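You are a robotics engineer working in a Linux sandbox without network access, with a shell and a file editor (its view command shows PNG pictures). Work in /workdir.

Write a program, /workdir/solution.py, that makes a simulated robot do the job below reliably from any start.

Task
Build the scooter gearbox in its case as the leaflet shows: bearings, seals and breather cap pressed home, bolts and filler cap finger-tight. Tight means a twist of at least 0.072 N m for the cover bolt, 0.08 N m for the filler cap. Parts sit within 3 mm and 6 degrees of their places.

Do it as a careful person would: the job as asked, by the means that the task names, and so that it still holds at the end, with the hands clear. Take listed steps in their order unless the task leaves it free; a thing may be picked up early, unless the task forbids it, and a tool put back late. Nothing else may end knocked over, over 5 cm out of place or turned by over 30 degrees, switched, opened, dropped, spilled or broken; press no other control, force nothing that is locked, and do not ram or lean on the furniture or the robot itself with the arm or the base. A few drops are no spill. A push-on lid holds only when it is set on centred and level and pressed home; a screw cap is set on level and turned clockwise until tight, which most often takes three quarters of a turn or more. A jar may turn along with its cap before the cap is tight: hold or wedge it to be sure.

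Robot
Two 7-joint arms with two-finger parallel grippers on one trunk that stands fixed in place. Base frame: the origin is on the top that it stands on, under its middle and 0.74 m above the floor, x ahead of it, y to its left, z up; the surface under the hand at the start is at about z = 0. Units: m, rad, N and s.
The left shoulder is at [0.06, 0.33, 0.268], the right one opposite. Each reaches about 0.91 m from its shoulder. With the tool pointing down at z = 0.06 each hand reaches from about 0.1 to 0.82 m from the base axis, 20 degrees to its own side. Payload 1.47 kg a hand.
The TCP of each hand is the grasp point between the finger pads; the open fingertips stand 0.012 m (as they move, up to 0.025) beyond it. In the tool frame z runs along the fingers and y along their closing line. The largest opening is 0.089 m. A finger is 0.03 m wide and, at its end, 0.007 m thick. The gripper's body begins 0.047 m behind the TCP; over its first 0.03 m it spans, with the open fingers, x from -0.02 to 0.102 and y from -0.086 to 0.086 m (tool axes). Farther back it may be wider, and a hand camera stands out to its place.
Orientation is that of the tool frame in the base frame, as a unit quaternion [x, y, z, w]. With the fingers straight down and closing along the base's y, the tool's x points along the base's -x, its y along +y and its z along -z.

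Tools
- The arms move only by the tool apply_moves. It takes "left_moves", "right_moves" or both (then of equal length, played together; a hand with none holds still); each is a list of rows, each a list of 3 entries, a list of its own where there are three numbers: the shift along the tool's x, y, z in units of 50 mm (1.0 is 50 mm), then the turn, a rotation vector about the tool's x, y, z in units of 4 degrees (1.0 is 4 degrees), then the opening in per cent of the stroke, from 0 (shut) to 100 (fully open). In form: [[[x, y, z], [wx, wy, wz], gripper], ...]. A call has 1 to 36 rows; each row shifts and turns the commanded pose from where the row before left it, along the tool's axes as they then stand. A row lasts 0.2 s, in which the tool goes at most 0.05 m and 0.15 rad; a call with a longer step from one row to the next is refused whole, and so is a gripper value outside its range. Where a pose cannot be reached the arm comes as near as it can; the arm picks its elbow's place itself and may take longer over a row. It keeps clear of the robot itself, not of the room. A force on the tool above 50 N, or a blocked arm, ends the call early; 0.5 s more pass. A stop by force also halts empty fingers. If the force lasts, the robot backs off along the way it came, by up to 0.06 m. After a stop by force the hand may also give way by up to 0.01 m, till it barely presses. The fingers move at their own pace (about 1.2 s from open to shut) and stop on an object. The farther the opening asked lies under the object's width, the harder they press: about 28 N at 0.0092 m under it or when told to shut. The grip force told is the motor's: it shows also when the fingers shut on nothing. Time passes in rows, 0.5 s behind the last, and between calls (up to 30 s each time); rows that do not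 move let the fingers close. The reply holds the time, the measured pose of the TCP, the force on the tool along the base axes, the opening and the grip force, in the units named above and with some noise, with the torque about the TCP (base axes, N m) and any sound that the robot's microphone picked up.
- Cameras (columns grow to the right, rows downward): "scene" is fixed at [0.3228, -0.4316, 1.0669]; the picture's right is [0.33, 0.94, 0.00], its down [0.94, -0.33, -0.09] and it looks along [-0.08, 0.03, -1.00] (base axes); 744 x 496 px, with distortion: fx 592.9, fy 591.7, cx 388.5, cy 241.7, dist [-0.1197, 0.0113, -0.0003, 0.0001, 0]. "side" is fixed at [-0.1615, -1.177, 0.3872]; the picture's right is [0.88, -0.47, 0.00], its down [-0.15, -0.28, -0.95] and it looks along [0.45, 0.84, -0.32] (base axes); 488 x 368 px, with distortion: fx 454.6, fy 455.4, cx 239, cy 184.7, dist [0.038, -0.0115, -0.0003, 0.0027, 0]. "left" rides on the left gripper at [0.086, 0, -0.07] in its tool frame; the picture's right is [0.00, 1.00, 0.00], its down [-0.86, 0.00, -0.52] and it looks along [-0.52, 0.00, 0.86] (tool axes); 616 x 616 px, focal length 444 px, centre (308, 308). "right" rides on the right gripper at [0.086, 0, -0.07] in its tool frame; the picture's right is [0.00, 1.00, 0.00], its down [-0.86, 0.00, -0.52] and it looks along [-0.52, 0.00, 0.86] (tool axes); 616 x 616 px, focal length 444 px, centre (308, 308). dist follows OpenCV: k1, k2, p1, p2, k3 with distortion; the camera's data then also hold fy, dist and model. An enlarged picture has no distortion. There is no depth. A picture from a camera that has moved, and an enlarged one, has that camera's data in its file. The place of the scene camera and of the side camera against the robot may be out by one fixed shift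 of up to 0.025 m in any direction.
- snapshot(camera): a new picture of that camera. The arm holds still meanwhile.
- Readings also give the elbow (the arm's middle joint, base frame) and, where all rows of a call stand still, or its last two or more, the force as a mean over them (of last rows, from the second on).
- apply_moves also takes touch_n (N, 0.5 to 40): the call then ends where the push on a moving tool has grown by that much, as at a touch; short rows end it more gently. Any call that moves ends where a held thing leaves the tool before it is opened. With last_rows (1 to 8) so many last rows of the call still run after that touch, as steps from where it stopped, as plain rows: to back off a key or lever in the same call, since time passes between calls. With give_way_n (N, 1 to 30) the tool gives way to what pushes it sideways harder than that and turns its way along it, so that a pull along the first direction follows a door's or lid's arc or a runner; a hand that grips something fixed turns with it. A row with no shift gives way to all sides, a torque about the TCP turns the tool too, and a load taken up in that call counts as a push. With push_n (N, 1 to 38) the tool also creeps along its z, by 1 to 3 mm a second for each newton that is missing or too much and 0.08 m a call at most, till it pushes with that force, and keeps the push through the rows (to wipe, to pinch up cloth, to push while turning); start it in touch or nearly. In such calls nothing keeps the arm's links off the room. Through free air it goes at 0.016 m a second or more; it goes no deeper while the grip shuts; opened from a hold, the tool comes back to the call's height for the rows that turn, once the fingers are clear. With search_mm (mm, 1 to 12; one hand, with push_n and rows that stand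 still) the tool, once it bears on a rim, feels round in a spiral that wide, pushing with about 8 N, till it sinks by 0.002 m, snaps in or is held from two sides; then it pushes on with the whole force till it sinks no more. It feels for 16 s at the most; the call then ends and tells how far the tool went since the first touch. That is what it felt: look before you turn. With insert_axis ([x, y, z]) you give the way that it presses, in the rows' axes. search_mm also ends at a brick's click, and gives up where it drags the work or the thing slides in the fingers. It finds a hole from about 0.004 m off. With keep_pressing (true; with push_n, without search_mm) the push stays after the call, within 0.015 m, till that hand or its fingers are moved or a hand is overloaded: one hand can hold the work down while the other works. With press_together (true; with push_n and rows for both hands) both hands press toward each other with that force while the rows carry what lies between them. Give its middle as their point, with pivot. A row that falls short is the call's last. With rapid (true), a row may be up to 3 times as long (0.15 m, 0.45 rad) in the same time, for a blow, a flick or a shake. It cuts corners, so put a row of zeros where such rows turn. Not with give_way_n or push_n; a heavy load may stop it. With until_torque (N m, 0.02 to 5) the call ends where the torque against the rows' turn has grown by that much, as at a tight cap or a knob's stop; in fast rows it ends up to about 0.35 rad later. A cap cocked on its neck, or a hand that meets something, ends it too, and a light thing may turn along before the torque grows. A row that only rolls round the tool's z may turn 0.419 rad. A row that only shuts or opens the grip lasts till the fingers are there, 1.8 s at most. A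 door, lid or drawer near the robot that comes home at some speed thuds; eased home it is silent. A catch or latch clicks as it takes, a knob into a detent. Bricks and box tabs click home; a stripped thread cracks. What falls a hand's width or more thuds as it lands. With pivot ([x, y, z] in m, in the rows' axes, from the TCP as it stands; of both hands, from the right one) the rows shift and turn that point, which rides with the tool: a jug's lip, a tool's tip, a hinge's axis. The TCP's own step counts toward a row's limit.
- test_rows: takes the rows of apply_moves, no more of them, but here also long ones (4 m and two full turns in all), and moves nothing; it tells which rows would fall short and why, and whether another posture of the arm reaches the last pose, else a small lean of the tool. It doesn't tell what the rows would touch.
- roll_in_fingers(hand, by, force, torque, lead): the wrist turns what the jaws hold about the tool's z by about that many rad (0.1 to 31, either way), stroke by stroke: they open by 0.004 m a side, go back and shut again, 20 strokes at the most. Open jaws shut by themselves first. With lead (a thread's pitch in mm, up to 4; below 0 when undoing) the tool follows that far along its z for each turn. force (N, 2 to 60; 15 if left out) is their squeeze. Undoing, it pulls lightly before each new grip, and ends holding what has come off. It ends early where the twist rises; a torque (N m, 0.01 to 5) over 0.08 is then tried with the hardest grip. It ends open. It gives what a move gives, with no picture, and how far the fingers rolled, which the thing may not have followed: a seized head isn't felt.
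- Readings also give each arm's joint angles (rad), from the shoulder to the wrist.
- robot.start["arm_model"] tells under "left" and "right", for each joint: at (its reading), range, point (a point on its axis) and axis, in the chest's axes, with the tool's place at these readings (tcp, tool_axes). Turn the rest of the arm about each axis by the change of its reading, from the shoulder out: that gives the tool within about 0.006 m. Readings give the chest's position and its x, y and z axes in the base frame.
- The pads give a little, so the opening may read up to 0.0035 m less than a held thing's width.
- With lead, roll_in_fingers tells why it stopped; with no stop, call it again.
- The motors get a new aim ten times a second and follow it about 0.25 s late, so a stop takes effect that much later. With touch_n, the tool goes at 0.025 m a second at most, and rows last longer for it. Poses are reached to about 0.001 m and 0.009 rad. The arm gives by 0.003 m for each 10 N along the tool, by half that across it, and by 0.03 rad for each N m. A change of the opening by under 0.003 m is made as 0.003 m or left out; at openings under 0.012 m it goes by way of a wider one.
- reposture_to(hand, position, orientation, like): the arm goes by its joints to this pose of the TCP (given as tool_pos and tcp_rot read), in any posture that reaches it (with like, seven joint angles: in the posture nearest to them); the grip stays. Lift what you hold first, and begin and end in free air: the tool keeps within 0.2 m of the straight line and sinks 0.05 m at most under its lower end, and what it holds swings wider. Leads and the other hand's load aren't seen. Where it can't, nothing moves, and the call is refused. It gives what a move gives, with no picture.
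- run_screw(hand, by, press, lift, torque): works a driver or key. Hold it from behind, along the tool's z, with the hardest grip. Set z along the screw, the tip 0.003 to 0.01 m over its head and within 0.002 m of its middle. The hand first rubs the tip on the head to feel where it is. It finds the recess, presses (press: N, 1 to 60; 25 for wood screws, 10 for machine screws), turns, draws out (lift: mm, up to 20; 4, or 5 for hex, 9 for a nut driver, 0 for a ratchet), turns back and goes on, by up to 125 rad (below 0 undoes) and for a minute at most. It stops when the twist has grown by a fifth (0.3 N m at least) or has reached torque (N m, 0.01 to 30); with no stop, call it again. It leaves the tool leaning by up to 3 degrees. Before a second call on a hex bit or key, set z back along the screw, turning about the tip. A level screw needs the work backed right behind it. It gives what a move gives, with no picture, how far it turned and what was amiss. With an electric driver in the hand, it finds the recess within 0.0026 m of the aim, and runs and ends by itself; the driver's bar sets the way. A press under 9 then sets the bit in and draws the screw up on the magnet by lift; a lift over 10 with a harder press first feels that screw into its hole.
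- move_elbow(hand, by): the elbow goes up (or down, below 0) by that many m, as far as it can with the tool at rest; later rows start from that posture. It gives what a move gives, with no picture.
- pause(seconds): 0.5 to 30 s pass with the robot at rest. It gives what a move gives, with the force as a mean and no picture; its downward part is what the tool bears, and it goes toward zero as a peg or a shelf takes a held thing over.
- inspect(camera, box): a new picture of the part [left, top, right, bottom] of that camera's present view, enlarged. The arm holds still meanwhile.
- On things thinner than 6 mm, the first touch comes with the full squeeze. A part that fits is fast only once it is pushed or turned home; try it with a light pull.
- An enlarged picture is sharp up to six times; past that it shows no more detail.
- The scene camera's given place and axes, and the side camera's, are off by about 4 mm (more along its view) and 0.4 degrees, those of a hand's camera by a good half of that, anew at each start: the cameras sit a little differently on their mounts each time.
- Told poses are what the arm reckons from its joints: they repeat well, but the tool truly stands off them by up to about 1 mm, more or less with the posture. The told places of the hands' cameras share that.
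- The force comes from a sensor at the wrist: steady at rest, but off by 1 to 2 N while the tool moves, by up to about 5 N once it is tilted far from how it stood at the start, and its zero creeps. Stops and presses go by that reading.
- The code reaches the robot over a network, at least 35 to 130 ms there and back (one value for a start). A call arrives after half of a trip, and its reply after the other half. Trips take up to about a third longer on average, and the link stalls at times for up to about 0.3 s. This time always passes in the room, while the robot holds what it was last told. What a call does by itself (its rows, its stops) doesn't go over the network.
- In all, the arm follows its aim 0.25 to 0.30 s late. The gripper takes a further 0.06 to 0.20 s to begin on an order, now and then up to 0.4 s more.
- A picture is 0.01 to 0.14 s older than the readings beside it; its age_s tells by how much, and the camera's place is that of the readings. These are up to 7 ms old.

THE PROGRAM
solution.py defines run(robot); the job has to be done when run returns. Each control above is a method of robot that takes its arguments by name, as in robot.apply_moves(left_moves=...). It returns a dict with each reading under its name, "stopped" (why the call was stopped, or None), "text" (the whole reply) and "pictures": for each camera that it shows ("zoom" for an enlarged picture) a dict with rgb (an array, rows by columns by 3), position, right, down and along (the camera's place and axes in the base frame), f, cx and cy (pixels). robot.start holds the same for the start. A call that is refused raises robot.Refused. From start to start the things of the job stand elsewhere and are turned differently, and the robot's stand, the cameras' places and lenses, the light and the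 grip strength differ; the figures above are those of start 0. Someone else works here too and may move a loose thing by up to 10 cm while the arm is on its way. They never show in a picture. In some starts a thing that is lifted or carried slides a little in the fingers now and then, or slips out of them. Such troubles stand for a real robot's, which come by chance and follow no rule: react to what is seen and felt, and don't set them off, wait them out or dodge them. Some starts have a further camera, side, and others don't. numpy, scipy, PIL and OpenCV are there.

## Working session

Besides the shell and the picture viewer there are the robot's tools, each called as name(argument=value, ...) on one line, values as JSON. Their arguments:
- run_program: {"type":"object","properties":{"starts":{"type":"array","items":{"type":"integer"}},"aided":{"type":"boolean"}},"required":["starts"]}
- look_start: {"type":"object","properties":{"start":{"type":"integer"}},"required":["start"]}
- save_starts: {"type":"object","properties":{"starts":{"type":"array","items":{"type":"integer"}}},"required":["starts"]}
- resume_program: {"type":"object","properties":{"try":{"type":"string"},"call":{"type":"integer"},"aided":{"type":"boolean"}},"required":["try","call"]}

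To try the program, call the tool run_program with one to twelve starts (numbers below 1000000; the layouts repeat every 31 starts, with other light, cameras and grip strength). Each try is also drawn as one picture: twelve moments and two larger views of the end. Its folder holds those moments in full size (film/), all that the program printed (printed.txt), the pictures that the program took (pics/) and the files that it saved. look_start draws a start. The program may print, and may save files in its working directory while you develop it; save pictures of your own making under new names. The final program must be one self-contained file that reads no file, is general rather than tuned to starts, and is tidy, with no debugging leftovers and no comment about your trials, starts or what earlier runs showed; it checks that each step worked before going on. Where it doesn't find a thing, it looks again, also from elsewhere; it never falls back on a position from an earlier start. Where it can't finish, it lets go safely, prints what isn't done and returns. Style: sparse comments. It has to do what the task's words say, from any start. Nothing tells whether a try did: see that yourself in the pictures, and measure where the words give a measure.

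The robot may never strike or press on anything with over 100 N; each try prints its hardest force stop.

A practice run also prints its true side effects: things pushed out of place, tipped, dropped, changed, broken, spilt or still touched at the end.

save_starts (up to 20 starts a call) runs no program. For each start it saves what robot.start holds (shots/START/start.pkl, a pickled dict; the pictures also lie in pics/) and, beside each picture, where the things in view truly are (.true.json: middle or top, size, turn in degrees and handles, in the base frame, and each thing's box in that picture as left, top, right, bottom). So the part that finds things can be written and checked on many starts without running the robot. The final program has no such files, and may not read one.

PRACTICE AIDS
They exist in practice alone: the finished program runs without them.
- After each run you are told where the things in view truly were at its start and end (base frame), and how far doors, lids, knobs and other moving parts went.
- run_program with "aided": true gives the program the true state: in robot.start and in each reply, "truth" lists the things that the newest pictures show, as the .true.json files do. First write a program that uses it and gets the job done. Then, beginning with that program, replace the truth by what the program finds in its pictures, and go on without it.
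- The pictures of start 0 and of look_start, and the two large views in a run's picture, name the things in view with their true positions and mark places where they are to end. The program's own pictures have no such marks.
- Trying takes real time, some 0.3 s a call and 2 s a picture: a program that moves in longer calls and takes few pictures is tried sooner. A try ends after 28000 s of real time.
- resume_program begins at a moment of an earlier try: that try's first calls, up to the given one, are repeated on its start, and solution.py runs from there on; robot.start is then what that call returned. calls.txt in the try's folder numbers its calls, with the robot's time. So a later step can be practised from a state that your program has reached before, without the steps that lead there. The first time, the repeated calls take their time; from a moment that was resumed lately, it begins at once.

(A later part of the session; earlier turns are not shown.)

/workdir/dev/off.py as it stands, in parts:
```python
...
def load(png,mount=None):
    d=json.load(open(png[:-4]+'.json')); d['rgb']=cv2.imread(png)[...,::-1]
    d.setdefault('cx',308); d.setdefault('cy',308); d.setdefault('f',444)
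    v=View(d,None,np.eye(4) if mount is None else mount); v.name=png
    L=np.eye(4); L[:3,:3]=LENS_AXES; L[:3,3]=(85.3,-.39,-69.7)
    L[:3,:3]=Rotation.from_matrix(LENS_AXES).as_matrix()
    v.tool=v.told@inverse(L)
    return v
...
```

```bash
cd /workdir && cat src/f_job.py
```

```text
# The job

@dataclass(frozen=True)
class Grasp:
    """The fingertips go depth below the part's top and close on width, at a spot and in one of the turns."""
    depth: float
    width: float
    turns: tuple = tuple(range(0, 360, 10))
    spot: tuple = (0.0, 0.0)
    play: float = 12.0


@dataclass(frozen=True)
class Seat:
    """Where a part belongs: a spot on the case's plan and the height of its top.

    The hand comes turned by turn degrees against the case. On its way down the part passes gates: at each it may
    catch at the first height over its home and is through at the second. It is lowered to stop over its home, or
    until it bears with limit N. It is then let go, pressed with the fingers opened to press, or screwed with a lead.
    """
    kind: Kind
    spot: tuple
    height: float
    turn: float
    gates: tuple
    stop: float
    limit: float = 6.0
    press: float = None
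    lead: float = None

    def takes(self, offset):
        """Whether a part whose pose is that far from home needs no more than its pressing or screwing."""
        room = self.gates[-1][1] if self.lead or self.press is not None else 2
        return np.hypot(*offset[:2, 3]) < 2.5 and offset[2, 3] < room + 0.5


GRASPS = {
    LARGE_BEARING: Grasp(6.5, 39.6), MEDIUM_BEARING: Grasp(6, 34.6), SMALL_BEARING: Grasp(5.5, 31.6),
    OUTPUT_SHAFT: Grasp(28, 16.6), INPUT_SHAFT: Grasp(28, 14.7), COUNTERSHAFT: Grasp(10.5, 14.7),
    FINAL_GEAR: Grasp(8.5, 30), WASHER: Grasp(4.5, 26, (90, 270)), DOWEL: Grasp(12.5, 12),
    GASKET: Grasp(5, 6.3, (-4, 176), (-3.5, -49.3)), COVER: Grasp(-1.5, 42.2, (90, 270), OUTPUT),
    BOLT: Grasp(6.5, 13, tuple(range(30, 360, 60)), play=10),
    OUTPUT_SEAL: Grasp(5, 32), INPUT_SEAL: Grasp(5, 26), BREATHER: Grasp(9, 14.5),
    FILLER: Grasp(8, 24.5, tuple(range(0, 360, 20))),
}
SEATS = (
    Seat(SMALL_BEARING, INPUT, 25.7, 0, ((8, 5.5),), 4.3, press=0),
    Seat(MEDIUM_BEARING, COUNTER, 26.7, 180, ((8, 5),), 3.8, press=0),
    Seat(LARGE_BEARING, OUTPUT, 27.7, 180, ((8, 4.5),), 3.3, press=0),
    Seat(OUTPUT_SHAFT, OUTPUT, 112, 180, ((8, 2),), 0),
    Seat(INPUT_SHAFT, INPUT, 100, 0, ((8, 2),), 0),
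    Seat(COUNTERSHAFT, COUNTER, 71, 180, ((14, 10.5), (8, 2)), 0),
    Seat(FINAL_GEAR, OUTPUT, 65, 180, ((69, 64.5), (20, 15), (3, 2.5)), -1),
    Seat(WASHER, COUNTER, 60, 180, ((13, 6),), 4),
    Seat(DOWEL, DOWEL_HOLES[0], 73.6, 285, ((8, 6.5),), 3, 13, press=0),
    Seat(DOWEL, DOWEL_HOLES[1], 73.6, 105, ((8, 6.5),), 3, 13, press=0),
    Seat(GASKET, (0, 0), 65.3, 0, ((10, 7.5),), 5, 2),
    Seat(COVER, (0, 0), 71.1, 0, ((47, 41), (35, 29), (9, 1.8)), -1.5, 8),
    *(Seat(BOLT, hole, 82, turn, ((25, 20), (11, 10.5)), 6, 4, lead=1.25)
      for hole, turn in zip(BOLT_HOLES, (205, 230, 215, 265))),
    Seat(OUTPUT_SEAL, OUTPUT, 88.4, 180, ((32.6, 27), (5, 3.8)), 1.5, press=19.5),
    Seat(INPUT_SEAL, INPUT, 88.4, 180, ((20.6, 15), (5, 3.8)), 1.5, press=17.5),
    Seat(BREATHER, NIPPLE, 89.5, 270, ((8.3, 5.5),), 1, press=0),
    Seat(FILLER, FILLER_HOLE, 88.6, 180, ((7, 6.1),), 2.5, 4, lead=1.5),
)
PROBES = ((0, 0), (0.9, 0), (-0.9, 0), (0, 0.9), (0, -0.9), (1.8, 0), (-1.8, 0), (1.2, 1.5), (-1.2, -1.5),
          (1.2, -1.5), (-1.2, 1.5))
SLIDE = (1.5, 0.3, 3, 2.5 * DEG, 5 * DEG, 2 * DEG)
TIGHT = 0.12  # N m


def grasp_pose(kind, place, yaw, above=0.0):
    grasp = GRASPS[kind]
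    x, y, z = carry(place, (*grasp.spot, -grasp.depth))
    return upright(x, y, z + tip_reach(grasp.width) + above, yaw)


def nearest_turn(kind, place, yaw):
    """The yaw nearest to the given one at which the fingers suit a part."""
    if kind.period:
        yaw += min(wrap(yaw_of(place) + np.array(GRASPS[kind].turns) * DEG - yaw), key=abs)
    return yaw


def leeway(kind, across, along, tilt):
    return across, across, along, tilt, tilt, 0.05 if kind.period else 1e-3


class Fitter:
    def __init__(self, robot):
        self.hand = Hand(robot, "right")
        self.bench = Bench(self.hand)
        self.kind = None
        self.origin = None
        self.held = None
        self.seen = None
        self.clearness = 0.0
        self.free = None
        self.home = None

    # Taking a part

    def at_seat(self, seat, turn):
        """The hand's pose at a seat; a part that fits only one way is held with that turn."""
        home = self.bench.case @ level(*seat.spot, seat.height - CASE.top)
        return grasp_pose(seat.kind, home, yaw_of(home) + (turn if seat.kind.period > np.pi else seat.turn * DEG))

    def best_grip(self, seat, place):
        """The yaw and the wrist's posture with which to take a part, so that the wrist need not flip with it."""
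        kind, grasp, discs = seat.kind, GRASPS[seat.kind], self.bench.obstacles(place)
        start, end = grasp_pose(kind, place, 0)[:3, 3], self.at_seat(seat, 0)[:3, 3]
        flipped = cramped(start) or cramped(end) and distance(start, SHOULDER) < FLIPPED_REACH

        def merit(turn):
            tool = grasp_pose(kind, place, yaw_of(place) + turn)
            wrists = [wrist_angle(tool, flipped), wrist_angle(self.at_seat(seat, turn), flipped or cramped(end))]
            return (min(room(tool, grasp.width + grasp.play, discs), 15) - abs(wrists[0] - wrists[1])
                    - 100 * np.maximum(np.abs(wrists) - 2.5, 0).sum())

        return yaw_of(place) + max(np.array(grasp.turns) * DEG, key=merit), flipped

    def look_closely(self, kind, place):
        """The pose of a loose part as seen from just above it."""
        view = self.hand.view_of(carry(place, ((0, 0, 0), (0, 0, -kind.height))), kind.radius + 14)
        found, share = measure(view, kind, place, 14, leeway(kind, 2, 0.1, 0.004))
        dbg("look", kind.name, found[:3, 3] - place[:3, 3], found[2, 3] - kind.top, share)
        if share < 0.4:
            raise Trouble(f"the {kind.name} is no longer where it was")
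        return found

    def hover(self, kind, place, yaw, flipped):
        """Brings the open hand over a part."""
        grasp = GRASPS[kind]
        self.hand.asked = grasp.width + grasp.play
        self.bench.go_over(grasp_pose(kind, place, yaw, grasp.depth + (45 if kind.radius < 50 else 110)), flipped)

    def pick(self, seat):
        kind = seat.kind
        known = self.bench.where(kind)
        yaw, flipped = self.best_grip(seat, known)
        self.hover(kind, known, yaw, flipped)
        place = self.look_closely(kind, known)
        self.origin = place, nearest_turn(kind, place, yaw)
        self.bench.forget(known)
        self.lift(kind, *self.origin)

    def lift(self, kind, place, yaw):
        hand, grasp = self.hand, GRASPS[kind]
        tool = grasp_pose(kind, place, yaw)
        if (hand.line(pose((0, 0, abs(grasp.depth) + 12)) @ tool, step=15, touch_n=5)
                or hand.line(tool, step=3, rest=1, touch_n=5)):
            raise Trouble(f"the fingers met something beside the {kind.name}")
        hand.grip(0)
        dbg("grip", hand.opening, hand.xyz - tool[:3, 3], hand.force)
        if abs(hand.opening - grasp.width) > 2.5:
            raise Trouble(f"the fingers missed the {kind.name}")
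        self.learn_hold(kind, place)
        self.kind, hand.holds = kind, hand.opening
        hand.shift(z=25, step=5)

    def learn_hold(self, kind, place):
        """Measures the gripped part while it still rests, so that its height is known."""
        hand = self.hand
        view = hand.view_of(carry(place, kind.edges[:, :3]), 8)
        resting, self.clearness = fit([view], kind.edges, place, leeway(kind, 2, 0.01, 0.02), (2, 1, 0.5, 0.25))
        seen, share = fit([view], kind.edges, resting, leeway(kind, 1, 1, 0.02))
        self.held, self.seen = inverse(hand.pose) @ resting, inverse(hand.pose) @ seen
        dbg("ref", (inverse(hand.pose) @ place)[:3, 3], self.held[:3, 3], self.seen[:3, 3], self.seen[:2, 2] / DEG, self.clearness, share)
        if self.clearness < 0.25:
            raise Trouble(f"the fingers have no proper hold of the {kind.name}")

    def check_hold(self):
        """Measures how the part has shifted in the fingers."""
        hand, kind = self.hand, self.kind
        expected = hand.pose @ self.seen
        view = hand.view_of(carry(expected, kind.edges[:, :3]), 8)
        reaches = (4, 2, 1, 0.5, 0.25) if kind.radius > 50 else (1, 0.5, 0.25)
        place, share = fit([view], kind.edges, expected, leeway(kind, 1, 1, 0.02), reaches)
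        if share < 0.85 * self.clearness:
            guesses = search_about(view, kind, expected, hand.pose @ pose((0, 0, 21)), SLIDE)
            other, better = max((fit([view], kind.edges, guess, leeway(kind, 1, 1, 0.04)) for guess in guesses),
                                key=lambda entry: entry[1])
            dbg("wide", share, better)
            if better > 1.15 * share:
                place, share = other, better
        seen = inverse(hand.pose) @ place
        shift = (seen - self.seen)[:3, 3]
        sight = (self.seen[:3, 3] - LENS) / np.linalg.norm(self.seen[:3, 3] - LENS)
        dbg("hold", self.held[:3, 3], shift, np.cross(shift, sight)[1], seen[:2, 2] / DEG, share)
        if share < 0.45 * self.clearness:
            raise Trouble(f"the {kind.name} sits badly in the fingers")
        if kind.radius < 50 and abs(np.cross(shift, sight)[1]) < 0.35:
            # Distance from the lens is the least sure, so it is kept unless the part has moved across the picture.
            shift -= sight * (shift @ sight)
            seen[:3, 3] = self.seen[:3, 3] + shift
        self.held = pose(self.held[:3, 3] + shift, turn_of(seen)) if kind.radius < 50 else seen
        self.seen = seen

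    # Setting it in

    def locate(self):
        """Measures the case anew from where the hand now is, by its uppermost layer."""
        kind, height = self.bench.layer
        place = self.bench.case @ level(0, 0, height - CASE.top)
        found, share = fit([self.hand.view()], kind.edges, place, (1, 1, 0.5, 0.002, 0.002, 0.003), (1.5, 0.7, 0.35))
        dbg("locate", found[:3, 3] - place[:3, 3], (yaw_of(found) - yaw_of(place)) / DEG, share)
        return (found if share > 0.25 else place) @ level(0, 0, CASE.top - height)

    def holding_at(self, home, yaw, above=0.0):
        """The tool pose that holds the part level over its home; a round part is turned so that the hand has yaw."""
        if self.kind.period < np.pi:
            home = level(*home[:3, 3], yaw - yaw_of(inverse(self.held)))
        return pose((0, 0, above)) @ home @ inverse(self.held)

    def over(self, home):
        """How far the held part is above its home."""
        return (self.hand.pose @ self.held)[2, 3] - home[2, 3]

    def take_to(self, place, yaw, above):
        tool = self.holding_at(place, yaw)
        flipped = cramped(tool[:3, 3]) or self.hand.flipped and abs(wrist_angle(tool, True)) < 2.7
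        self.bench.carry_to(pose((0, 0, above)) @ tool, flipped, self.kind, self.held)

    def bring(self, seat, yaw):
        """Brings the held part to just short of its seat and measures both; gives the part's pose when home."""
        hand, bench = self.hand, self.bench
        offset = level(*seat.spot, seat.height - CASE.top)
        home = bench.case @ offset
        self.take_to(home, yaw, bench.built_up + self.kind.height + 16 - seat.height)
        self.check_hold()
        if tilt_of(self.held) > 5 * DEG:
            raise Trouble(f"the {self.kind.name} hangs askew in the fingers")
        home = self.locate() @ offset
        if hand.line(self.holding_at(home, yaw, seat.gates[0][0] + 5), step=15, rest=1, touch_n=6):
            raise Trouble(f"the {self.kind.name} met something above its seat")
        self.check_hold()
        return self.locate() @ offset

    def line_up(self, tool):
        """Goes to a pose just short of a gate and makes sure that the part's foot is centred there."""
        hand, foot = self.hand, carry(self.held, (0, 0, -self.kind.height))
        aim = tool
        for _ in range(4):
            if hand.line(aim, step=3, touch_n=6):
                break
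            miss = carry(hand.pose, foot) - carry(tool, foot)
            dbg("lined", miss)
            if np.hypot(*miss[:2]) < 0.4:
                break
            aim = pose(miss * (-0.5, -0.5, 0)) @ aim
            hand.shift(z=3)

    def feed(self, home, stop, limit):
        """Lowers the part in small steps, giving way sideways, until it is down to stop over its home or it bears."""
        hand, free = self.hand, self.free
        for _ in range(int(self.over(home) - stop) + 8):
            push = hand.force - free
            if self.over(home) < stop + 0.4 or push[2] > limit:
                break
            hand.shift(*0.2 * push[:2] * (np.hypot(*push[:2]) > 1), -1.3)
        dbg("fed", self.over(home), hand.force - free)

    def enter(self, home, yaw, gates, stop, limit):
        """Takes the part down through the gates, feeling round for each one at which it catches."""
        hand = self.hand
        self.free = hand.force
        for number, (mouth, through) in enumerate(gates):
            for tried, (x, y) in enumerate(PROBES):
                if tried or not number:
                    shift = level(0, 0, 0, yaw)[:3, :2] @ (x, y)
                    self.line_up(self.holding_at(pose(shift) @ home, yaw, mouth + 2))
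                elif self.over(home) > mouth + 4:
                    hand.shift(z=mouth + 2 - self.over(home), step=2, touch_n=4)
                self.feed(home, through - 1.2 if number + 1 < len(gates) else stop, limit)
                if self.over(home) < through:
                    break
                hand.ease()
                hand.shift(z=max(mouth + 5 - self.over(home), 3), step=2)
                self.check_hold()
            else:
                raise Trouble(f"the {self.kind.name} does not go into its seat")

    def let_go(self, play):
        hand = self.hand
        hand.ease()
        hand.grip(hand.opening + play)
        hand.shift(z=abs(GRASPS[self.kind].depth) + 10, step=5)

    def press(self, seat, home, yaw):
        """Presses a part home with the fingertips."""
        hand = self.hand
        tool = upright(*home[:3, 3] + (0, 0, tip_reach(seat.press)), yaw)
        hand.grip(seat.press)
        if hand.tips > home[2, 3] + 30:
            hand.line(pose((0, 0, 20)) @ tool, step=10, touch_n=4)
        hand.line(pose((0, 0, -2)) @ tool, step=1.5, touch_n=4)
        dbg("touch", hand.tips - home[2, 3])
        for force in (15, 28, 38, 46, 49):
            if hand.snapped or force > 40 and hand.tips < home[2, 3] + 0.7 and seat.kind is DOWEL:
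                break
            hand.bear_down(force)
            dbg("press", hand.tips - home[2, 3], hand.force, hand.snapped)
        proud = hand.tips - home[2, 3]
        hand.ease()
        hand.shift(z=10, step=5)
        if not hand.snapped and proud > (2 if seat.kind is DOWEL else 1.2):
            raise Trouble(f"the {seat.kind.name} stands proud of its seat")

    def sight(self, kind, home, above):
        """The pose of a part that stands about so far above its home, and the share of its edges that show."""
        view = self.hand.view_of(carry(pose((0, 0, above)) @ home, kind.edges[:, :3]), 8)
        guesses = [pose((0, 0, above + step)) @ home for step in (0, -2, 2, 4)]
        if 0 < kind.period < np.pi:
            guesses = [best_turn(view, kind.edges, guess, kind.period)[1] for guess in guesses]
        place, share = max((fit([view], kind.edges, guess, leeway(kind, 0.5, 1, 0.01), (1.5, 0.7, 0.3)) for guess in guesses),
                           key=lambda entry: entry[1])
        dbg("sight", kind.name, (place - home)[:3, 3], place[:2, 2] / DEG, share)
        return place, share

    def screw(self, seat, home, above):
        """Runs a part that stands so far above its home down its thread and tightens it."""
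        hand, kind, stopped = self.hand, seat.kind, False
        hand.ease()
        for _ in range(9):
            if not hand.holds:
                hand.grip(GRASPS[kind].width + 8)
                place, share = self.sight(kind, home, above)
                if share < 0.3:
                    raise Trouble(f"the {kind.name} does not show in its hole")
                above = place[2, 3] - home[2, 3]
                yaw = yaw_of(hand.pose) + 60 * DEG * (hand.reading("joint angles")[6] > -1.8)
                hand.line(grasp_pose(kind, place, nearest_turn(kind, place, yaw)), step=3)
                if stopped and self.tighten():
                    hand.shift(z=GRASPS[kind].depth + 10, step=5)
                    return
            rolled, stopped = hand.roll(13, seat.lead)
            above = max(above - seat.lead * rolled / (2 * np.pi), 0)
        raise Trouble(f"the {kind.name} does not come tight")

    def tighten(self):
        """Turns the part in small steps until it holds a steady twist."""
        hand, opening = self.hand, self.hand.opening
        twists, zero = [], hand.twist
        hand.grip(0)
        while len(twists) < 20 and not (len(twists) > 2 and min(twists[-3:]) > TIGHT):
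            hand.line(hand.aim @ pose(turn=(0, 0, 1.5 * DEG)))
            twists.append(hand.twist - zero)
        dbg("twists", zero, np.array(twists), hand.opening)
        hand.grip(opening)
        return min(twists[-3:]) > TIGHT

    def confirm(self, seat, home):
        kind = seat.kind
        self.hand.rise_to(seat.height + (70 if kind.radius < 50 else 120), step=15)
        place, share = self.sight(kind, home, 0)
        felt = seat.lead or seat.press is not None
        if share < 0.35 or place[2, 3] > home[2, 3] + (3.5 if felt else 2) or tilt_of(place) > 4.5 * DEG:
            raise Trouble(f"the {kind.name} does not sit in its place")

    # Starting over

    def put_back(self):
        """Sets the held part down where it was taken from."""
        hand, (place, yaw) = self.hand, self.origin
        hand.ease()
        hand.rise_to(self.bench.built_up + self.kind.height + 30, step=5)
        self.take_to(place, yaw, 30)
        try:
            self.check_hold()
            self.enter(place, yaw, ((18, 2),), -1, 4)
        except Trouble:
            if hand.holds:
                hand.line(self.holding_at(place, yaw, -2), step=1.5, touch_n=3)

    def back_off(self):
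        """Puts down what the hand still holds and takes the open hand away."""
        hand = self.hand
        if hand.holds:
            self.home = None
            with suppress(Trouble):
                self.put_back()
        hand.holds = 0.0
        hand.ease()
        if not hand.asked:
            hand.grip(min(hand.opening + 6, STROKE))
        hand.shift(z=30, step=5)

    def revisit(self, seat, yaw):
        """The pose of a part that was let go at its seat, if it is still there."""
        kind = seat.kind
        self.hover(kind, pose((0, 0, seat.gates[0][0])) @ self.home, yaw, cramped(self.at_seat(seat, 0)[:3, 3]))
        view = self.hand.view_of(carry(self.home, ((0, 0, 0), (0, 0, seat.gates[0][0]))), kind.radius + 12)
        guesses = [pose((0, 0, z)) @ self.home for z in np.arange(0, seat.gates[0][0] + 4, 4)]
        place, share = max((measure(view, kind, guess, 6, leeway(kind, 2, 2, 0.05)) for guess in guesses),
                           key=lambda entry: entry[1])
        dbg("revisit", (place - self.home)[:3, 3], place[:2, 2] / DEG, share)
        return place if share > 0.5 else None

    def attempt(self, seat, again):
        hand, kind = self.hand, seat.kind
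        yaw = yaw_of(self.at_seat(seat, 0 if self.home is None else self.origin[1] - yaw_of(self.origin[0])))
        place = None if self.home is None else self.revisit(seat, yaw)
        if place is None:
            self.home = None
            if again:
                self.bench.survey()
            self.pick(seat)
        elif not seat.takes(place - self.home):
            self.lift(kind, place, nearest_turn(kind, place, yaw))
        if hand.holds:
            self.home = self.bring(seat, yaw)
            hand.snapped = False
            self.enter(self.home, yaw, seat.gates, seat.stop, seat.limit)
            place = hand.pose @ self.held
            if not seat.lead:
                self.let_go(3 if seat.height < CASE.top and seat.press is not None else 6)
        if seat.lead:
            self.screw(seat, self.home, (place - self.home)[2, 3])
        elif seat.press is not None:
            self.press(seat, self.home, yaw)
        self.confirm(seat, self.home)

    def install(self, seat):
        bench, kind = self.bench, seat.kind
        self.home = None
        for number in range(6):
            try:
                self.attempt(seat, number > 0)
                break
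            except Trouble as trouble:
                dbg("TROUBLE", trouble)
                print(f"{trouble}; starting over")
                self.back_off()
        else:
            raise GiveUp(f"the {kind.name} could not be fitted")
        bench.wanted[kind] -= 1
        bench.built_up = max(bench.built_up, seat.height)
        if kind.period > np.pi:
            bench.layer = (kind, seat.height)

    def prepare(self):
        for shift in (0, 30, -30):
            self.bench = Bench(self.hand)
            with suppress(Trouble):
                self.bench.survey(shift)
                return self.bench.calibrate()
        raise GiveUp("the case could not be measured")
```

```bash
cd /workdir && cat src/z_dev.py dev/full.py dev/build.py dev/drops2.py
```

```text
import sys, time, json, pickle, base64, zlib
np.set_printoptions(precision=2, suppress=True, linewidth=200)
LOG = open('log.txt', 'w')
def fmt(a):
    if isinstance(a, (float, np.floating)): return f'{a:.2f}'
    return str(a)
ERR = open('err.txt', 'w')
def dbg(*a):
    if a and isinstance(a[0], str) and a[0] == 'err': ERR.write(f'{SPY[0].n} ' + ' '.join(f'{x:.2f}' for x in np.r_[a[1], a[2]]) + '\n'); ERR.flush(); return
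    LOG.write('   ' + ' '.join(fmt(x) for x in a) + '\n'); LOG.flush()
JOINTS = []
TRUTH = open('truth.jsonl', 'w')
class Spy:
    def __init__(self, robot, n):
        self._r, self.n = robot, n
        self.start, self.Refused = robot.start, robot.Refused
    def __getattr__(self, name):
        def call(**k):
            try: r = getattr(self._r, name)(**k)
            except self.Refused as e:
                LOG.write(f'{self.n} {name} REFUSED {e}\n'); raise
            self.n += 1
            if name in ('inspect', 'snapshot') and r.get('truth'):
                TRUTH.write(json.dumps(dict(n=self.n, t=[(t['name'], t['centre'], t['yaw'], t['tilt'], t['foot_top_z']) for t in r['truth']])) + '\n'); TRUTH.flush()
            s = f'{self.n} {name[:6]}'
            for key, v in k.items():
                if key.endswith('_moves'):
                    s += f' {key[0]}{len(v)} d={np.round(50*np.sum([x[0] for x in v],0),1)} w={np.round(4*np.sum([x[1] for x in v],0),1)} g={v[-1][2]*.888:.1f}'
                elif key not in ('position', 'orientation', 'like', 'hand', 'camera'): s += f' {key}={v}'
            if 'right_tool_pos' in r and name not in ('inspect', 'snapshot'):
                R = Rotation.from_quat(r['right_tcp_rot']).as_matrix()
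                s += f" -> t={r['t']:.0f} p={np.round(1000*np.array(r['right_tool_pos']),1)} yaw={yaw_of(R)/DEG:.1f} tilt={np.round(R[:2,2]/DEG,1)} F={np.round(r['right_force'],1)} T={np.round(r['right_torque'],2)} o={1000*r['right_opening']:.1f}/{r['right_grip_force']:.0f}"
                if JOINTS: s += f" q={np.round(r['right_joint angles'],2)}"
            if r.get('stopped'): s += " STOP " + r['stopped'].replace('the force on the tool changed by as much as was asked', 'touch').split('; the commanded pose now')[0]
            extra = [l for l in r['text'].split('\n') if l.strip() and not l.startswith(('t:', 'left_', 'right_', 'chest', 'truth', 'stopped')) and 'joints allow' not in l]
            if name not in ('inspect', 'snapshot') and extra: s += ' || ' + ' '.join(extra)[:400]
            LOG.write(s + '\n'); LOG.flush()
            return r
        return call
KINDS = {k.name: k for k in KIT}
def freeze(f):
    b = f.bench
    d = dict(holds=f.hand.holds, lens=f.hand.lens, aim=f.hand.aim, mount=f.hand.mount, asked=f.hand.asked, held=f.held, kind=f.kind and f.kind.name,
             loose=[(k.name, p) for k, p in b.loose], wanted={k.name: n for k, n in b.wanted.items()},
             bench={k: v for k, v in vars(b).items() if k not in ('hand', 'loose', 'wanted')},
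             own={k: v for k, v in vars(f).items() if k not in ('hand', 'bench', 'kind', 'held', 'other')})
    d['bench']['layer'] = (b.layer[0].name, b.layer[1])
    return base64.b64encode(zlib.compress(pickle.dumps(d, 2))).decode()
def thaw(f, text):
    d = pickle.loads(zlib.decompress(base64.b64decode(text))); b = f.bench
    f.hand.lens = d.get('lens', pose((85.3, -0.39, -69.68), np.array([.05, .145, .087]) * DEG) @ pose(turn=Rotation.from_matrix(LENS_AXES).as_rotvec()))
    f.hand.holds = d.get('holds', 0.0); f.hand.aim = d['aim']; f.hand.mount[:] = d['mount']; f.hand.asked = d['asked']; f.held = d['held']; f.kind = KINDS.get(d['kind'])
    b.loose = [(KINDS[k], p) for k, p in d['loose']]; b.wanted = {KINDS[k]: n for k, n in d['wanted'].items()}
    vars(b).update(d['bench']); vars(f).update(d['own'])
    b.layer = (KINDS.get(b.layer[0], b.layer[0]), b.layer[1])
def mark(f, name):
    f.hand.stay(1)
    with open('state.jsonl', 'a') as o: o.write(json.dumps(dict(name=name, call=f.hand.robot.n, state=freeze(f))) + '\n')
    LOG.write(f'===== {name} at call {f.hand.robot.n}\n'); LOG.flush()
def begin(robot):
    f = Fitter(Spy(robot, RESUME['call'] if RESUME else 0))
    if RESUME: thaw(f, RESUME['state'])
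    SPY.append(f.hand.robot)
    return f
def save(view, name, items=(), scale=1):
    im = np.ascontiguousarray(view.rgb[..., ::-1])
    im = cv2.resize(im, None, fx=scale, fy=scale, interpolation=cv2.INTER_CUBIC)
    for edges, place in items:
        for u in view.sighted(edges, place)[2]:
            cv2.circle(im, tuple(np.round(((u + .5) * scale - .5) * 16).astype(int)), 12, (0, 255, 0), -1, cv2.LINE_AA, 4)
    cv2.imwrite(name + '.jpg', im)
_fit = fit
SPY = []
BEST = {}
def fit(views, edges, start, *a, **k):
    r = _fit(views, edges, start, *a, **k)
    if len(views) <= 2 and not (len(a) > 1 and a[1] == (3, 1.5)) and SPY and r[1] > BEST.get(SPY[0].n, -1):
        BEST[SPY[0].n] = r[1]
        save(views[0], f'fit_{SPY[0].n:04d}', [(edges, r[0])])
        with open('fits.jsonl', 'a') as o: o.write(json.dumps(dict(n=SPY[0].n, kind=[k.name for k in KIT if k.edges is edges], by=sys._getframe(1).f_code.co_name, start=start.tolist(), found=r[0].tolist(), share=r[1], told=views[0].told.tolist(), tool=views[0].tool.tolist(), mount=views[0].mount.tolist(), others=[v.told.tolist() for v in views[1:]])) + '\n')
    return r

def tr(f, *names):
    for t in f.hand.robot.snapshot(camera='right').get('truth', []):
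        if any(n in t['name'] for n in names): dbg('T', t['name'], t['centre'], t['yaw'], t['tilt'], t['foot_top_z'])

START0 = {'arm_model': {'left': {'at': [0.71681, -0.08762, 0.23143, 1.73817, 0.02007, 1.48842, -2.19545], 'range': [[-3.05433, 3.05433], [-2.02458, 2.05949], [-3.05433, 3.05433], [-0.05236, 3.15905], [-3.05433, 3.05433], [-1.65806, 3.10669], [-3.05433, 3.05433]], 'point': [[0.06, 0.33, 0.0], [0.06, 0.33, 0.0], [0.0407, 0.3468, 0.2919], [0.0711, 0.3043, 0.2964], [0.2733, 0.0214, 0.3455], [0.2733, 0.0214, 0.3455], [0.3178, -0.0402, 0.2486]], 'axis': [[0.0, 0.0, -1.0], [0.657, 0.7539, 0.0], [0.066, -0.0575, -0.9962], [0.8118, 0.5836, 0.0201], [-0.5831, 0.8083, 0.0819], [0.811, 0.5851, 0.0], [-0.0003, 0.0003, 1.0]], 'slides': [False, False, False, False, False, False, False], 'tcp': [0.3178, -0.0403, 0.0988], 'tool_axes': [[-1.0, -0.0003, -0.0003], [-0.0003, 1.0, -0.0003], [0.0003, -0.0003, -1.0]]}, 'right': {'at': [-1.5139, -0.2618, -0.03246, 1.97885, -0.0082, 1.42593, 1.59994], 'range': [[-3.05433, 3.05433], [-2.02458, 2.05949], [-3.05433, 3.05433], [-0.05236, 3.15905], [-3.05433, 3.05433], [-1.65806, 3.10669], [-3.05433, 3.05433]], 'point': [[0.06, -0.33, 0.0], [0.06, -0.33, 0.0], [0.0557, -0.2543, 0.283], [0.0569, -0.305, 0.2966], [0.0656, -0.655, 0.3234], [0.0656, -0.655, 0.3234], [0.0676, -0.7308, 0.2263]], 'axis': [[0.0, 0.0, 1.0], [0.9984, 0.0569, 0.0], [-0.0147, 0.2584, 0.9659], [0.9996, 0.0256, 0.0084], [0.0265, -0.989, -0.1458], [0.9996, 0.0267, 0.0003], [0.0003, 0.0015, -1.0]], 'slides': [False, False, False, False, False, False, False], 'tcp': [0.0677, -0.7306, 0.0765], 'tool_axes': [[-1.0, 0.0024, -0.0003], [0.0024, 1.0, 0.0015], [0.0003, 0.0015, -1.0]]}}, 'chest position': [-0.0, -0.0001, 0.2678]}
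def dev_arm(side): return Arm(START0, side)

FUSE = [None]
_follow = Hand.follow
def follow(self, path, **options):
    """Forced drops for practice: the fingers open after so many rows of a carry."""
    if FUSE[0] is None or not self.holds: return _follow(self, path, **options)
    if len(path) + 2 < FUSE[0] and sys._getframe(2).f_code.co_name != 'line_up':
        FUSE[0] -= len(path) + 2
        return _follow(self, path, **options)
    cut = int(np.clip(FUSE[0] - 1, 0, len(path) - 1)); FUSE[0] = None
    path = list(path[:cut + 3]) + [path[min(cut + 2, len(path) - 1)]] * 2
    poses = [self.aim] + path
    rows = [[list(np.round(s[:3, 3] / 50, 6)), list(np.round(turn_of(s) / (4 * DEG), 6)), 0.0 if i < cut else min(100.0, (self.holds + 12) / .888)]
            for i, s in enumerate(inverse(a) @ b for a, b in zip(poses, poses[1:]))]
    holds, self.holds = self.holds, 0.0
    self.use('apply_moves', right_moves=rows[:36]); self.aim = self.pose
    self.use('apply_moves', right_moves=[[[0, 0, 0], [0, 0, 0], min(100.0, (holds + 12) / .888)]] * 3)
    self.asked = self.opening
    dbg('DROPPED', poses[min(cut + 2, len(poses) - 1)][:3, 3])
    self.holds = 999; self.stay(1)
Hand.follow = follow
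def dice(robot):
    return np.random.default_rng(zlib.crc32(robot.start['pictures']['scene']['rgb'].tobytes()))
def run(robot):
    f = begin(robot); hand = f.hand
    if not RESUME:
        left = Hand(hand.robot, 'left')
        left.rise_to(390); left.line(upright(320,170,400,-20*DEG))
        f.prepare()
        mark(f, 's0')
    first = FIRST if 'FIRST' in globals() else int(RESUME['name'][1:]) if RESUME else 0
    try:
        for n, seat in list(enumerate(SEATS))[first:globals().get('LAST', 99)]:
            dbg('#####', n, seat.kind.name)
            f.install(seat)
            mark(f, f's{n + 1}')
        hand.rise_to(240)
        print('done')
    except (GiveUp, Trouble) as e:
        print('gave up at', n, e); dbg('GAVE UP', e)
    import resource; dbg('RSS', resource.getrusage(resource.RUSAGE_SELF).ru_maxrss // 1024)
"""build.py main.py [try mark]"""
import sys,json,glob
src=''.join(open(f).read() for f in sorted(glob.glob('/workdir/src/[a-y]_*.py')))
res=None
if len(sys.argv)>2:
    d=glob.glob(f'/workdir/runs/{sys.argv[2]}*')[0]
    res=[r for r in map(json.loads,open(d+'/state.jsonl')) if r['name']==sys.argv[3]][-1]
    print(d.split('/')[-1],'call',res['call'])
open('/workdir/solution.py','w').write(src+f'RESUME = {res!r}\n'+open('/workdir/src/z_dev.py').read()+open(sys.argv[1]).read())
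import py_compile; py_compile.compile('/workdir/solution.py',cfile='/tmp/x.pyc',doraise=True)
def run(robot):
    f = begin(robot); hand = f.hand; bench = f.bench
    rng = dice(robot)
    left = Hand(hand.robot, 'left')
    left.rise_to(390); left.line(upright(320,170,400,-20*DEG))
    f.prepare(); bench = f.bench
    mark(f, 's0')
    first = int(rng.choice([0, 0, 3, 3, 4, 5]))
    dbg('FIRST', first)
    out = open('drops.jsonl', 'w')
    try:
        for n, seat in enumerate(SEATS[:7]):
            dbg('#####', n, seat.kind.name)
            if n < first:
                f.install(seat); mark(f, f's{n + 1}'); continue
            if seat.kind in (GASKET, COVER) and first != 7: continue
            FUSE[0] = rng.integers(9, 30); f.home = None
            try: f.attempt(seat, False)
            except Trouble as e: dbg('TROUBLE', e)
            except GiveUp as e: dbg('GIVEUP', e); continue
            bench.wanted[seat.kind] -= 1
            if FUSE[0] is not None:
                FUSE[0] = None; f.back_off(); bench.loose = [t for t in bench.loose if t[1] is not (bench.places(seat.kind) + [None])[0]]; continue
            x, y, z = hand.xyz
            hand.holds = 0; hand.asked = 88; hand.shift(z=30)
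            calls = []
            for turn in (60, -60):
                yaw = bearing_of((x, y)) + np.pi + turn * DEG
                tool = upright(0, 0, 0, yaw, -15 * DEG)
                lens = np.array([x - 85 * np.cos(yaw), y - 85 * np.sin(yaw), 330])
                bench.go_over(pose(lens - carry(tool, LENS)) @ tool)
                hand.view((143, 100, 473, 430)); calls.append(hand.robot.n)
                hand.view(); calls.append(hand.robot.n)
            out.write(json.dumps(dict(n=n, kind=seat.kind.name, first=first, at=[x, y, z], calls=calls)) + '\n'); out.flush()
        print('done', first)
    except (GiveUp, Trouble, robot.Refused) as e:
        print('gave up at', n, e); dbg('GAVE UP', e)
```

```bash
cd /workdir && for d in runs/0[0-3]*; do if grep -q "slipped" $d/log.txt 2>/dev/null && ! grep -q DROPPED $d/log.txt; then echo -n "$d: "; grep -E "#####|TROUBLE" $d/log.txt | grep -B1 -m1 slipped | tr '\n' ' '; echo; fi; done; ls runs | tail -30 | tr '\n' ' '; cat dev/dropdata.py; cat dev/t16.py; cat dev/off.py
```

```text
runs/031_start314:    ##### 6 final gear    TROUBLE the part slipped out of the fingers 
runs/032_start404:    ##### 5 countershaft    TROUBLE the part slipped out of the fingers 
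runs/032_start409:    ##### 0 small bearing    TROUBLE the part slipped out of the fingers 
runs/032_start413:    ##### 1 medium bearing    TROUBLE the part slipped out of the fingers 
runs/032_start415:    ##### 16 output seal    TROUBLE the part slipped out of the fingers 
runs/032_start433:    ##### 0 small bearing    TROUBLE the part slipped out of the fingers 
032_start405 032_start408 032_start409 032_start412 032_start413 032_start415 032_start417 032_start423 032_start424 032_start429 032_start433 033_start0 034_start500 034_start501 034_start502 034_start503 034_start504 034_start505 034_start506 034_start507 034_start508 034_start509 035_start510 035_start511 035_start512 035_start513 035_start514 035_start515 035_start516 035_start517 NAMES={'bolt':'cover bolt','dowel':'hollow dowel','thrust washer':'thrust washer','gasket':'case gasket','cover':'gearbox cover','final gear':'final gear','countershaft':'countershaft','input shaft':'input shaft','output shaft':'output shaft','small bearing':'small ball bearing','medium bearing':'medium ball bearing','large bearing':'large ball bearing'}
def drops(prefix):
    out=[]
    for d in sorted(glob.glob(f'/workdir/runs/{prefix}*')):
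        if not os.path.exists(d+'/drops.jsonl'): continue
        T=[json.loads(l) for l in open(d+'/truth.jsonl')]
        for r in map(json.loads,open(d+'/drops.jsonl')):
            r['run']=os.path.basename(d); name=NAMES.get(r['kind']); r['true']=None
            before=[t for x in T if x['n']<r['calls'][0] for t in x['t'] if t[0]==name]
            now=[t for x in T if x['n'] in r['calls'] for t in x['t'] if t[0]==name]
            new=[t for t in now if not any(np.allclose(t[1],b[1],atol=.0015) and abs(t[3]-b[3])<3 for b in before)]
            if new: r['true']=min(new,key=lambda t:distance(1000*np.array(t[1]),r['at']))
            out.append(r)
    return out
exec(open('/workdir/dev/off.py').read()); exec(open('/workdir/dev/dropdata.py').read())
import time
from multiprocessing import Pool
KINDS={k.name:k for k in list(globals().values()) if isinstance(k,Kind)}
def mid(k,p): return carry(p,(0,0,-k.height/2))
def one(r):
    cv2.setNumThreads(1)
    k=KINDS[r['kind']].fallen; R=Run(r['run']); t=r['true']; c=1000*np.array(t[1])
    vs=[R.view(n) for n in r['calls']]; v,w=vs[0],vs[2]
    if not v.shows(v.project(c),60): v,w=w,v
    if not v.shows(v.project(c),60): return None
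    if not w.shows(w.project(c),40): w=vs[1] if w is vs[0] else vs[3]
    t0=time.time(); h=min((10,40,75),key=lambda z:abs(z-c[2])); x,y,_=v.foot(h); F=[]
    for dx,dy in product((-60,60),(-60,60)): F+=search_fallen(v,k,level(x+dx,y+dy,h),60)
    F.sort(key=lambda e:-e[0]); top=[]
    for s,p in F:
        if all(np.linalg.norm(mid(k,p)-mid(k,q))>8 for _,q in top): top.append((s,p))
        if len(top)>7: break
    good=[i for i,(s,p) in enumerate(top) if np.linalg.norm(v.project(mid(k,p))-v.project(c))*v.grain(c)<4+k.height/12]
    out=f"{r['run'][-3:]} {r['kind']:14s} {np.round(c)} t{t[3]:3d} {time.time()-t0:.0f}s rank {good[:1]} "+' '.join(f'{s:.2f}' for s,_ in top[:4])
    if good: out+=f" tilt {np.arccos(top[good[0]][1][2,2])/DEG:.0f}"
    return out
D=[r for r in drops('034')+drops('035') if r['true'] and r['kind'] not in('gasket','cover') and (r['true'][3]>10 or r['true'][1][2]<.015) and (len(sys.argv)<2 or sys.argv[1] in r['kind'])]
with Pool(os.cpu_count()) as p:
    for o in p.imap(one,sorted(D,key=lambda r:r['kind'])):
        if o: print(o,flush=True)
import json,glob,os,sys
SRC=['a_head','b_parts','c_vision','d_hand']
for n in SRC: exec(compile(open(f'/workdir/src/{n}.py').read(),n,'exec'))
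def load(png,mount=None):
    d=json.load(open(png[:-4]+'.json')); d['rgb']=cv2.imread(png)[...,::-1]
    d.setdefault('cx',308); d.setdefault('cy',308); d.setdefault('f',444)
    v=View(d,None,np.eye(4) if mount is None else mount); v.name=png
    L=np.eye(4); L[:3,:3]=LENS_AXES; L[:3,3]=(85.3,-.39,-69.7)
    L[:3,:3]=Rotation.from_matrix(LENS_AXES).as_matrix()
    v.tool=v.told@inverse(L)
    return v
def truth(s):
    out=[]
    for f in glob.glob(f'/workdir/shots/{s%31}/pics/*.true.json'):
        for t in json.load(open(f))['things']:
            if not any(o['name']==t['name'] and np.allclose(o['centre'],t['centre'],atol=.002) for o in out): out.append(t)
    return out
def draw(v,items,out=None,scale=1):
    im=np.ascontiguousarray(np.clip(v.rgb[...,::-1],0,255).astype(np.uint8))
    im=cv2.resize(im,None,fx=scale,fy=scale,interpolation=cv2.INTER_CUBIC)
    for edges,place,col in items:
        for u in v.project(carry(place,edges[:,:3])):
            if abs(u).max()<5000: cv2.circle(im,tuple(np.round(((u+.5)*scale-.5)*16).astype(int)),12,col,-1,cv2.LINE_AA,4)
    if out: cv2.imwrite(out,im)
    return im
import pickle,base64,zlib
def state(run,name=None):
    d=glob.glob(f'/workdir/runs/{run}*')[0]
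    r=[r for r in map(json.loads,open(d+'/state.jsonl')) if name in (None,r['name'])][-1]
    return pickle.loads(zlib.decompress(base64.b64decode(r['state'])))
def pics(run,kind='zoom'): return sorted(glob.glob(glob.glob(f'/workdir/runs/{run}*')[0]+f'/pics/*{kind}.png'))
def plan_img(v,frame,half,step,rs=()):
    p=Plan(v,frame,half,step); a=np.arange(-p.middle,p.middle+1)*step; x,y=np.meshgrid(a,a)
    im=np.ascontiguousarray(sample(v.rgb,v.project(carry(frame,np.stack([x,y,0*x],-1))))[...,::-1]*p.valid[...,None])
    for r in rs: cv2.circle(im,(p.middle*16,p.middle*16),int(r/step*16),(0,255,0),1,cv2.LINE_AA,4)
    return im
def refine(obs,make,p0,steps,reach=(1.0,.5,.3)):
    """obs: [(view, pose, spread)], make(params)->edges; alternate pose fits and a joint solve."""
    from scipy.optimize import least_squares
    p=np.array(p0,float); poses=[o[1] for o in obs]
    for rc in np.repeat(reach,2):
        data=[]
        E=make(p)
        for (v,_,sp),pl in zip(obs,poses):
            idx=np.array([len(v.sighted(E[i:i+1],pl)[0])>0 for i in range(len(E))])
            pts,n,off,w=v.match(E,pl,rc); tgt=(v.project(pts)*n).sum(1)+off
            data.append((idx,n,tgt,w,v.grain(pl[:3,3])))
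        def res(x):
            E=make(x[:len(p)]); out=[(x[:len(p)]-p0)/steps*0.3]
            for k,((v,st,sp),pl,(idx,n,tgt,w,g)) in enumerate(zip(obs,poses,data)):
                d=x[len(p)+6*k:len(p)+6*k+6]; P=pl@pose(d[:3],d[3:])
                r=((v.project(carry(P,E[idx,:3]))*n).sum(1)-tgt)*g/0.05*np.sqrt(w); r=r/np.sqrt(np.sqrt(1+(r/2)**2))
                c=inverse(st)@P; out+= [r,np.r_[c[:3,3],turn_of(c)]/sp]
            return np.concatenate(out)
        s=least_squares(res,np.r_[p,np.zeros(6*len(obs))],x_scale=np.r_[steps,np.tile([.1,.1,.1,.002,.002,.002],len(obs))],max_nfev=15)
        p=s.x[:len(p)]; poses=[pl@pose(s.x[len(p)+6*k:][:3],s.x[len(p)+6*k:][3:6]) for k,pl in enumerate(poses)]
    return p,poses
np.set_printoptions(precision=2,suppress=True,linewidth=200)

def circ(radius, z, x=0.0, y=0.0, side=0, n=48):
    a = np.linspace(0, 2 * np.pi, n, endpoint=False); c, s = np.cos(a), np.sin(a)
    return np.c_[x + radius * c, y + radius * s, z + 0 * c, c, s, side + 0 * c]
class Run:
    def __init__(self, name):
        self.dir = R = glob.glob(f'/workdir/runs/{name}*')[0]
        self.fits = {f['n']: f for f in map(json.loads, open(R + '/fits.jsonl'))} if os.path.exists(R + '/fits.jsonl') else {}
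        allp = [p for p in sorted(glob.glob(R + '/pics/*.png'), key=lambda p: int(os.path.basename(p).split('_')[0])) if not os.path.basename(p).startswith('000_')]
        calls = [int(l.split()[0]) for l in open(R + '/log.txt') if l.split()[1:2] in (['inspec'], ['snapsh'])]
        if len(allp) != len(calls): print('pics', len(allp), 'calls', len(calls))
        self.pic = dict(zip(calls, allp))
        try: st = state(name); self.mount, self.lens = st['mount'], st['lens']
        except Exception: self.mount, self.lens = np.eye(4), None
    def view(self, n):
        v = load(self.pic[n], self.mount)
        if n in self.fits: v.told = np.array(self.fits[n]['told']); v.tool = np.array(self.fits[n]['tool'])
        return v
def overlay(v, edges, place):
    return draw(v, [(v.sighted(edges, place)[0], np.eye(4), (0, 255, 0))])
def sheet(ims, out='/tmp/b.jpg', cols=4, size=380):
    ims = [cv2.resize(i, (size, size), interpolation=cv2.INTER_AREA) for i in ims]
    while len(ims) % cols: ims.append(ims[0] * 0)
    cv2.imwrite(out, np.vstack([np.hstack(ims[i:i + cols]) for i in range(0, len(ims), cols)]))
```

```bash
cd /workdir && ls shots | head -40 | tr '\n' ' '; python - <<'E'
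import json,glob
f=sorted(glob.glob('/workdir/shots/0/*scene*.true.json')+glob.glob('/workdir/shots/0/pics/*scene*.true.json'))
print(f)
d=json.load(open(f[0]))
for t in (d if isinstance(d,list) else d.get('things',d)):
    print({k:v for k,v in t.items() if k not in('box',)})
E
```

```text
0 1 10 11 12 13 14 15 16 17 18 19 2 20 21 22 23 24 25 26 27 28 29 3 30 4 5 6 7 8 9 ['/workdir/shots/0/pics/000_scene.true.json']
{'name': 'input shaft', 'centre': [0.417, -0.317, 0.047], 'size': [0.021, 0.021, 0.082], 'yaw': -87.0, 'tilt': 0, 'foot_top_z': [0.006, 0.088]}
{'name': 'countershaft', 'centre': [0.422, -0.402, 0.032], 'size': [0.077, 0.077, 0.052], 'yaw': -87.0, 'tilt': 0, 'foot_top_z': [0.006, 0.058]}
{'name': 'output shaft', 'centre': [0.427, -0.487, 0.052], 'size': [0.024, 0.024, 0.092], 'yaw': -87.0, 'tilt': 0, 'foot_top_z': [0.006, 0.098]}
{'name': 'final gear', 'centre': [0.273, -0.648, 0.011], 'size': [0.084, 0.084, 0.022], 'yaw': -94.0, 'tilt': 0, 'foot_top_z': [0.0, 0.022]}
{'name': 'thrust washer', 'centre': [0.386, -0.597, 0.015], 'size': [0.026, 0.026, 0.002], 'yaw': -106.0, 'tilt': 0, 'foot_top_z': [0.014, 0.016]}
{'name': 'hollow dowel', 'centre': [0.116, -0.6, 0.009], 'size': [0.012, 0.012, 0.018], 'yaw': -68.0, 'tilt': 0, 'foot_top_z': [0.0, 0.018]}
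{'name': 'hollow dowel', 'centre': [0.203, -0.604, 0.009], 'size': [0.012, 0.012, 0.018], 'yaw': -57.0, 'tilt': 0, 'foot_top_z': [0.0, 0.018]}
{'name': 'case gasket', 'centre': [0.375, -0.154, 0.013], 'size': [0.199, 0.14, 0.002], 'yaw': -97.0, 'tilt': 0, 'foot_top_z': [0.012, 0.014]}
{'name': 'gearbox cover', 'centre': [0.176, -0.138, 0.009], 'size': [0.199, 0.14, 0.018], 'yaw': -68.0, 'tilt': 0, 'foot_top_z': [0.0, 0.018]}
{'name': 'small ball bearing', 'centre': [0.156, -0.641, 0.005], 'size': [0.032, 0.031, 0.01], 'yaw': -98.0, 'tilt': 0, 'foot_top_z': [0.0, 0.01]}
{'name': 'medium ball bearing', 'centre': [0.157, -0.718, 0.006], 'size': [0.035, 0.034, 0.011], 'yaw': -82.0, 'tilt': 0, 'foot_top_z': [0.0, 0.011]}
{'name': 'large ball bearing', 'centre': [0.07, -0.696, 0.006], 'size': [0.04, 0.039, 0.012], 'yaw': -77.0, 'tilt': 0, 'foot_top_z': [0.0, 0.012]}
{'name': 'cover bolt', 'centre': [0.448, -0.548, 0.018], 'size': [0.017, 0.017, 0.036], 'yaw': -88.0, 'tilt': 0, 'foot_top_z': [0.0, 0.036]}
{'name': 'cover bolt', 'centre': [0.45, -0.584, 0.018], 'size': [0.017, 0.017, 0.036], 'yaw': -88.0, 'tilt': 0, 'foot_top_z': [0.0, 0.036]}
{'name': 'cover bolt', 'centre': [0.451, -0.62, 0.018], 'size': [0.017, 0.017, 0.036], 'yaw': -88.0, 'tilt': 0, 'foot_top_z': [0.0, 0.036]}
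{'name': 'cover bolt', 'centre': [0.452, -0.656, 0.018], 'size': [0.017, 0.017, 0.036], 'yaw': -88.0, 'tilt': 0, 'foot_top_z': [0.0, 0.036]}
```

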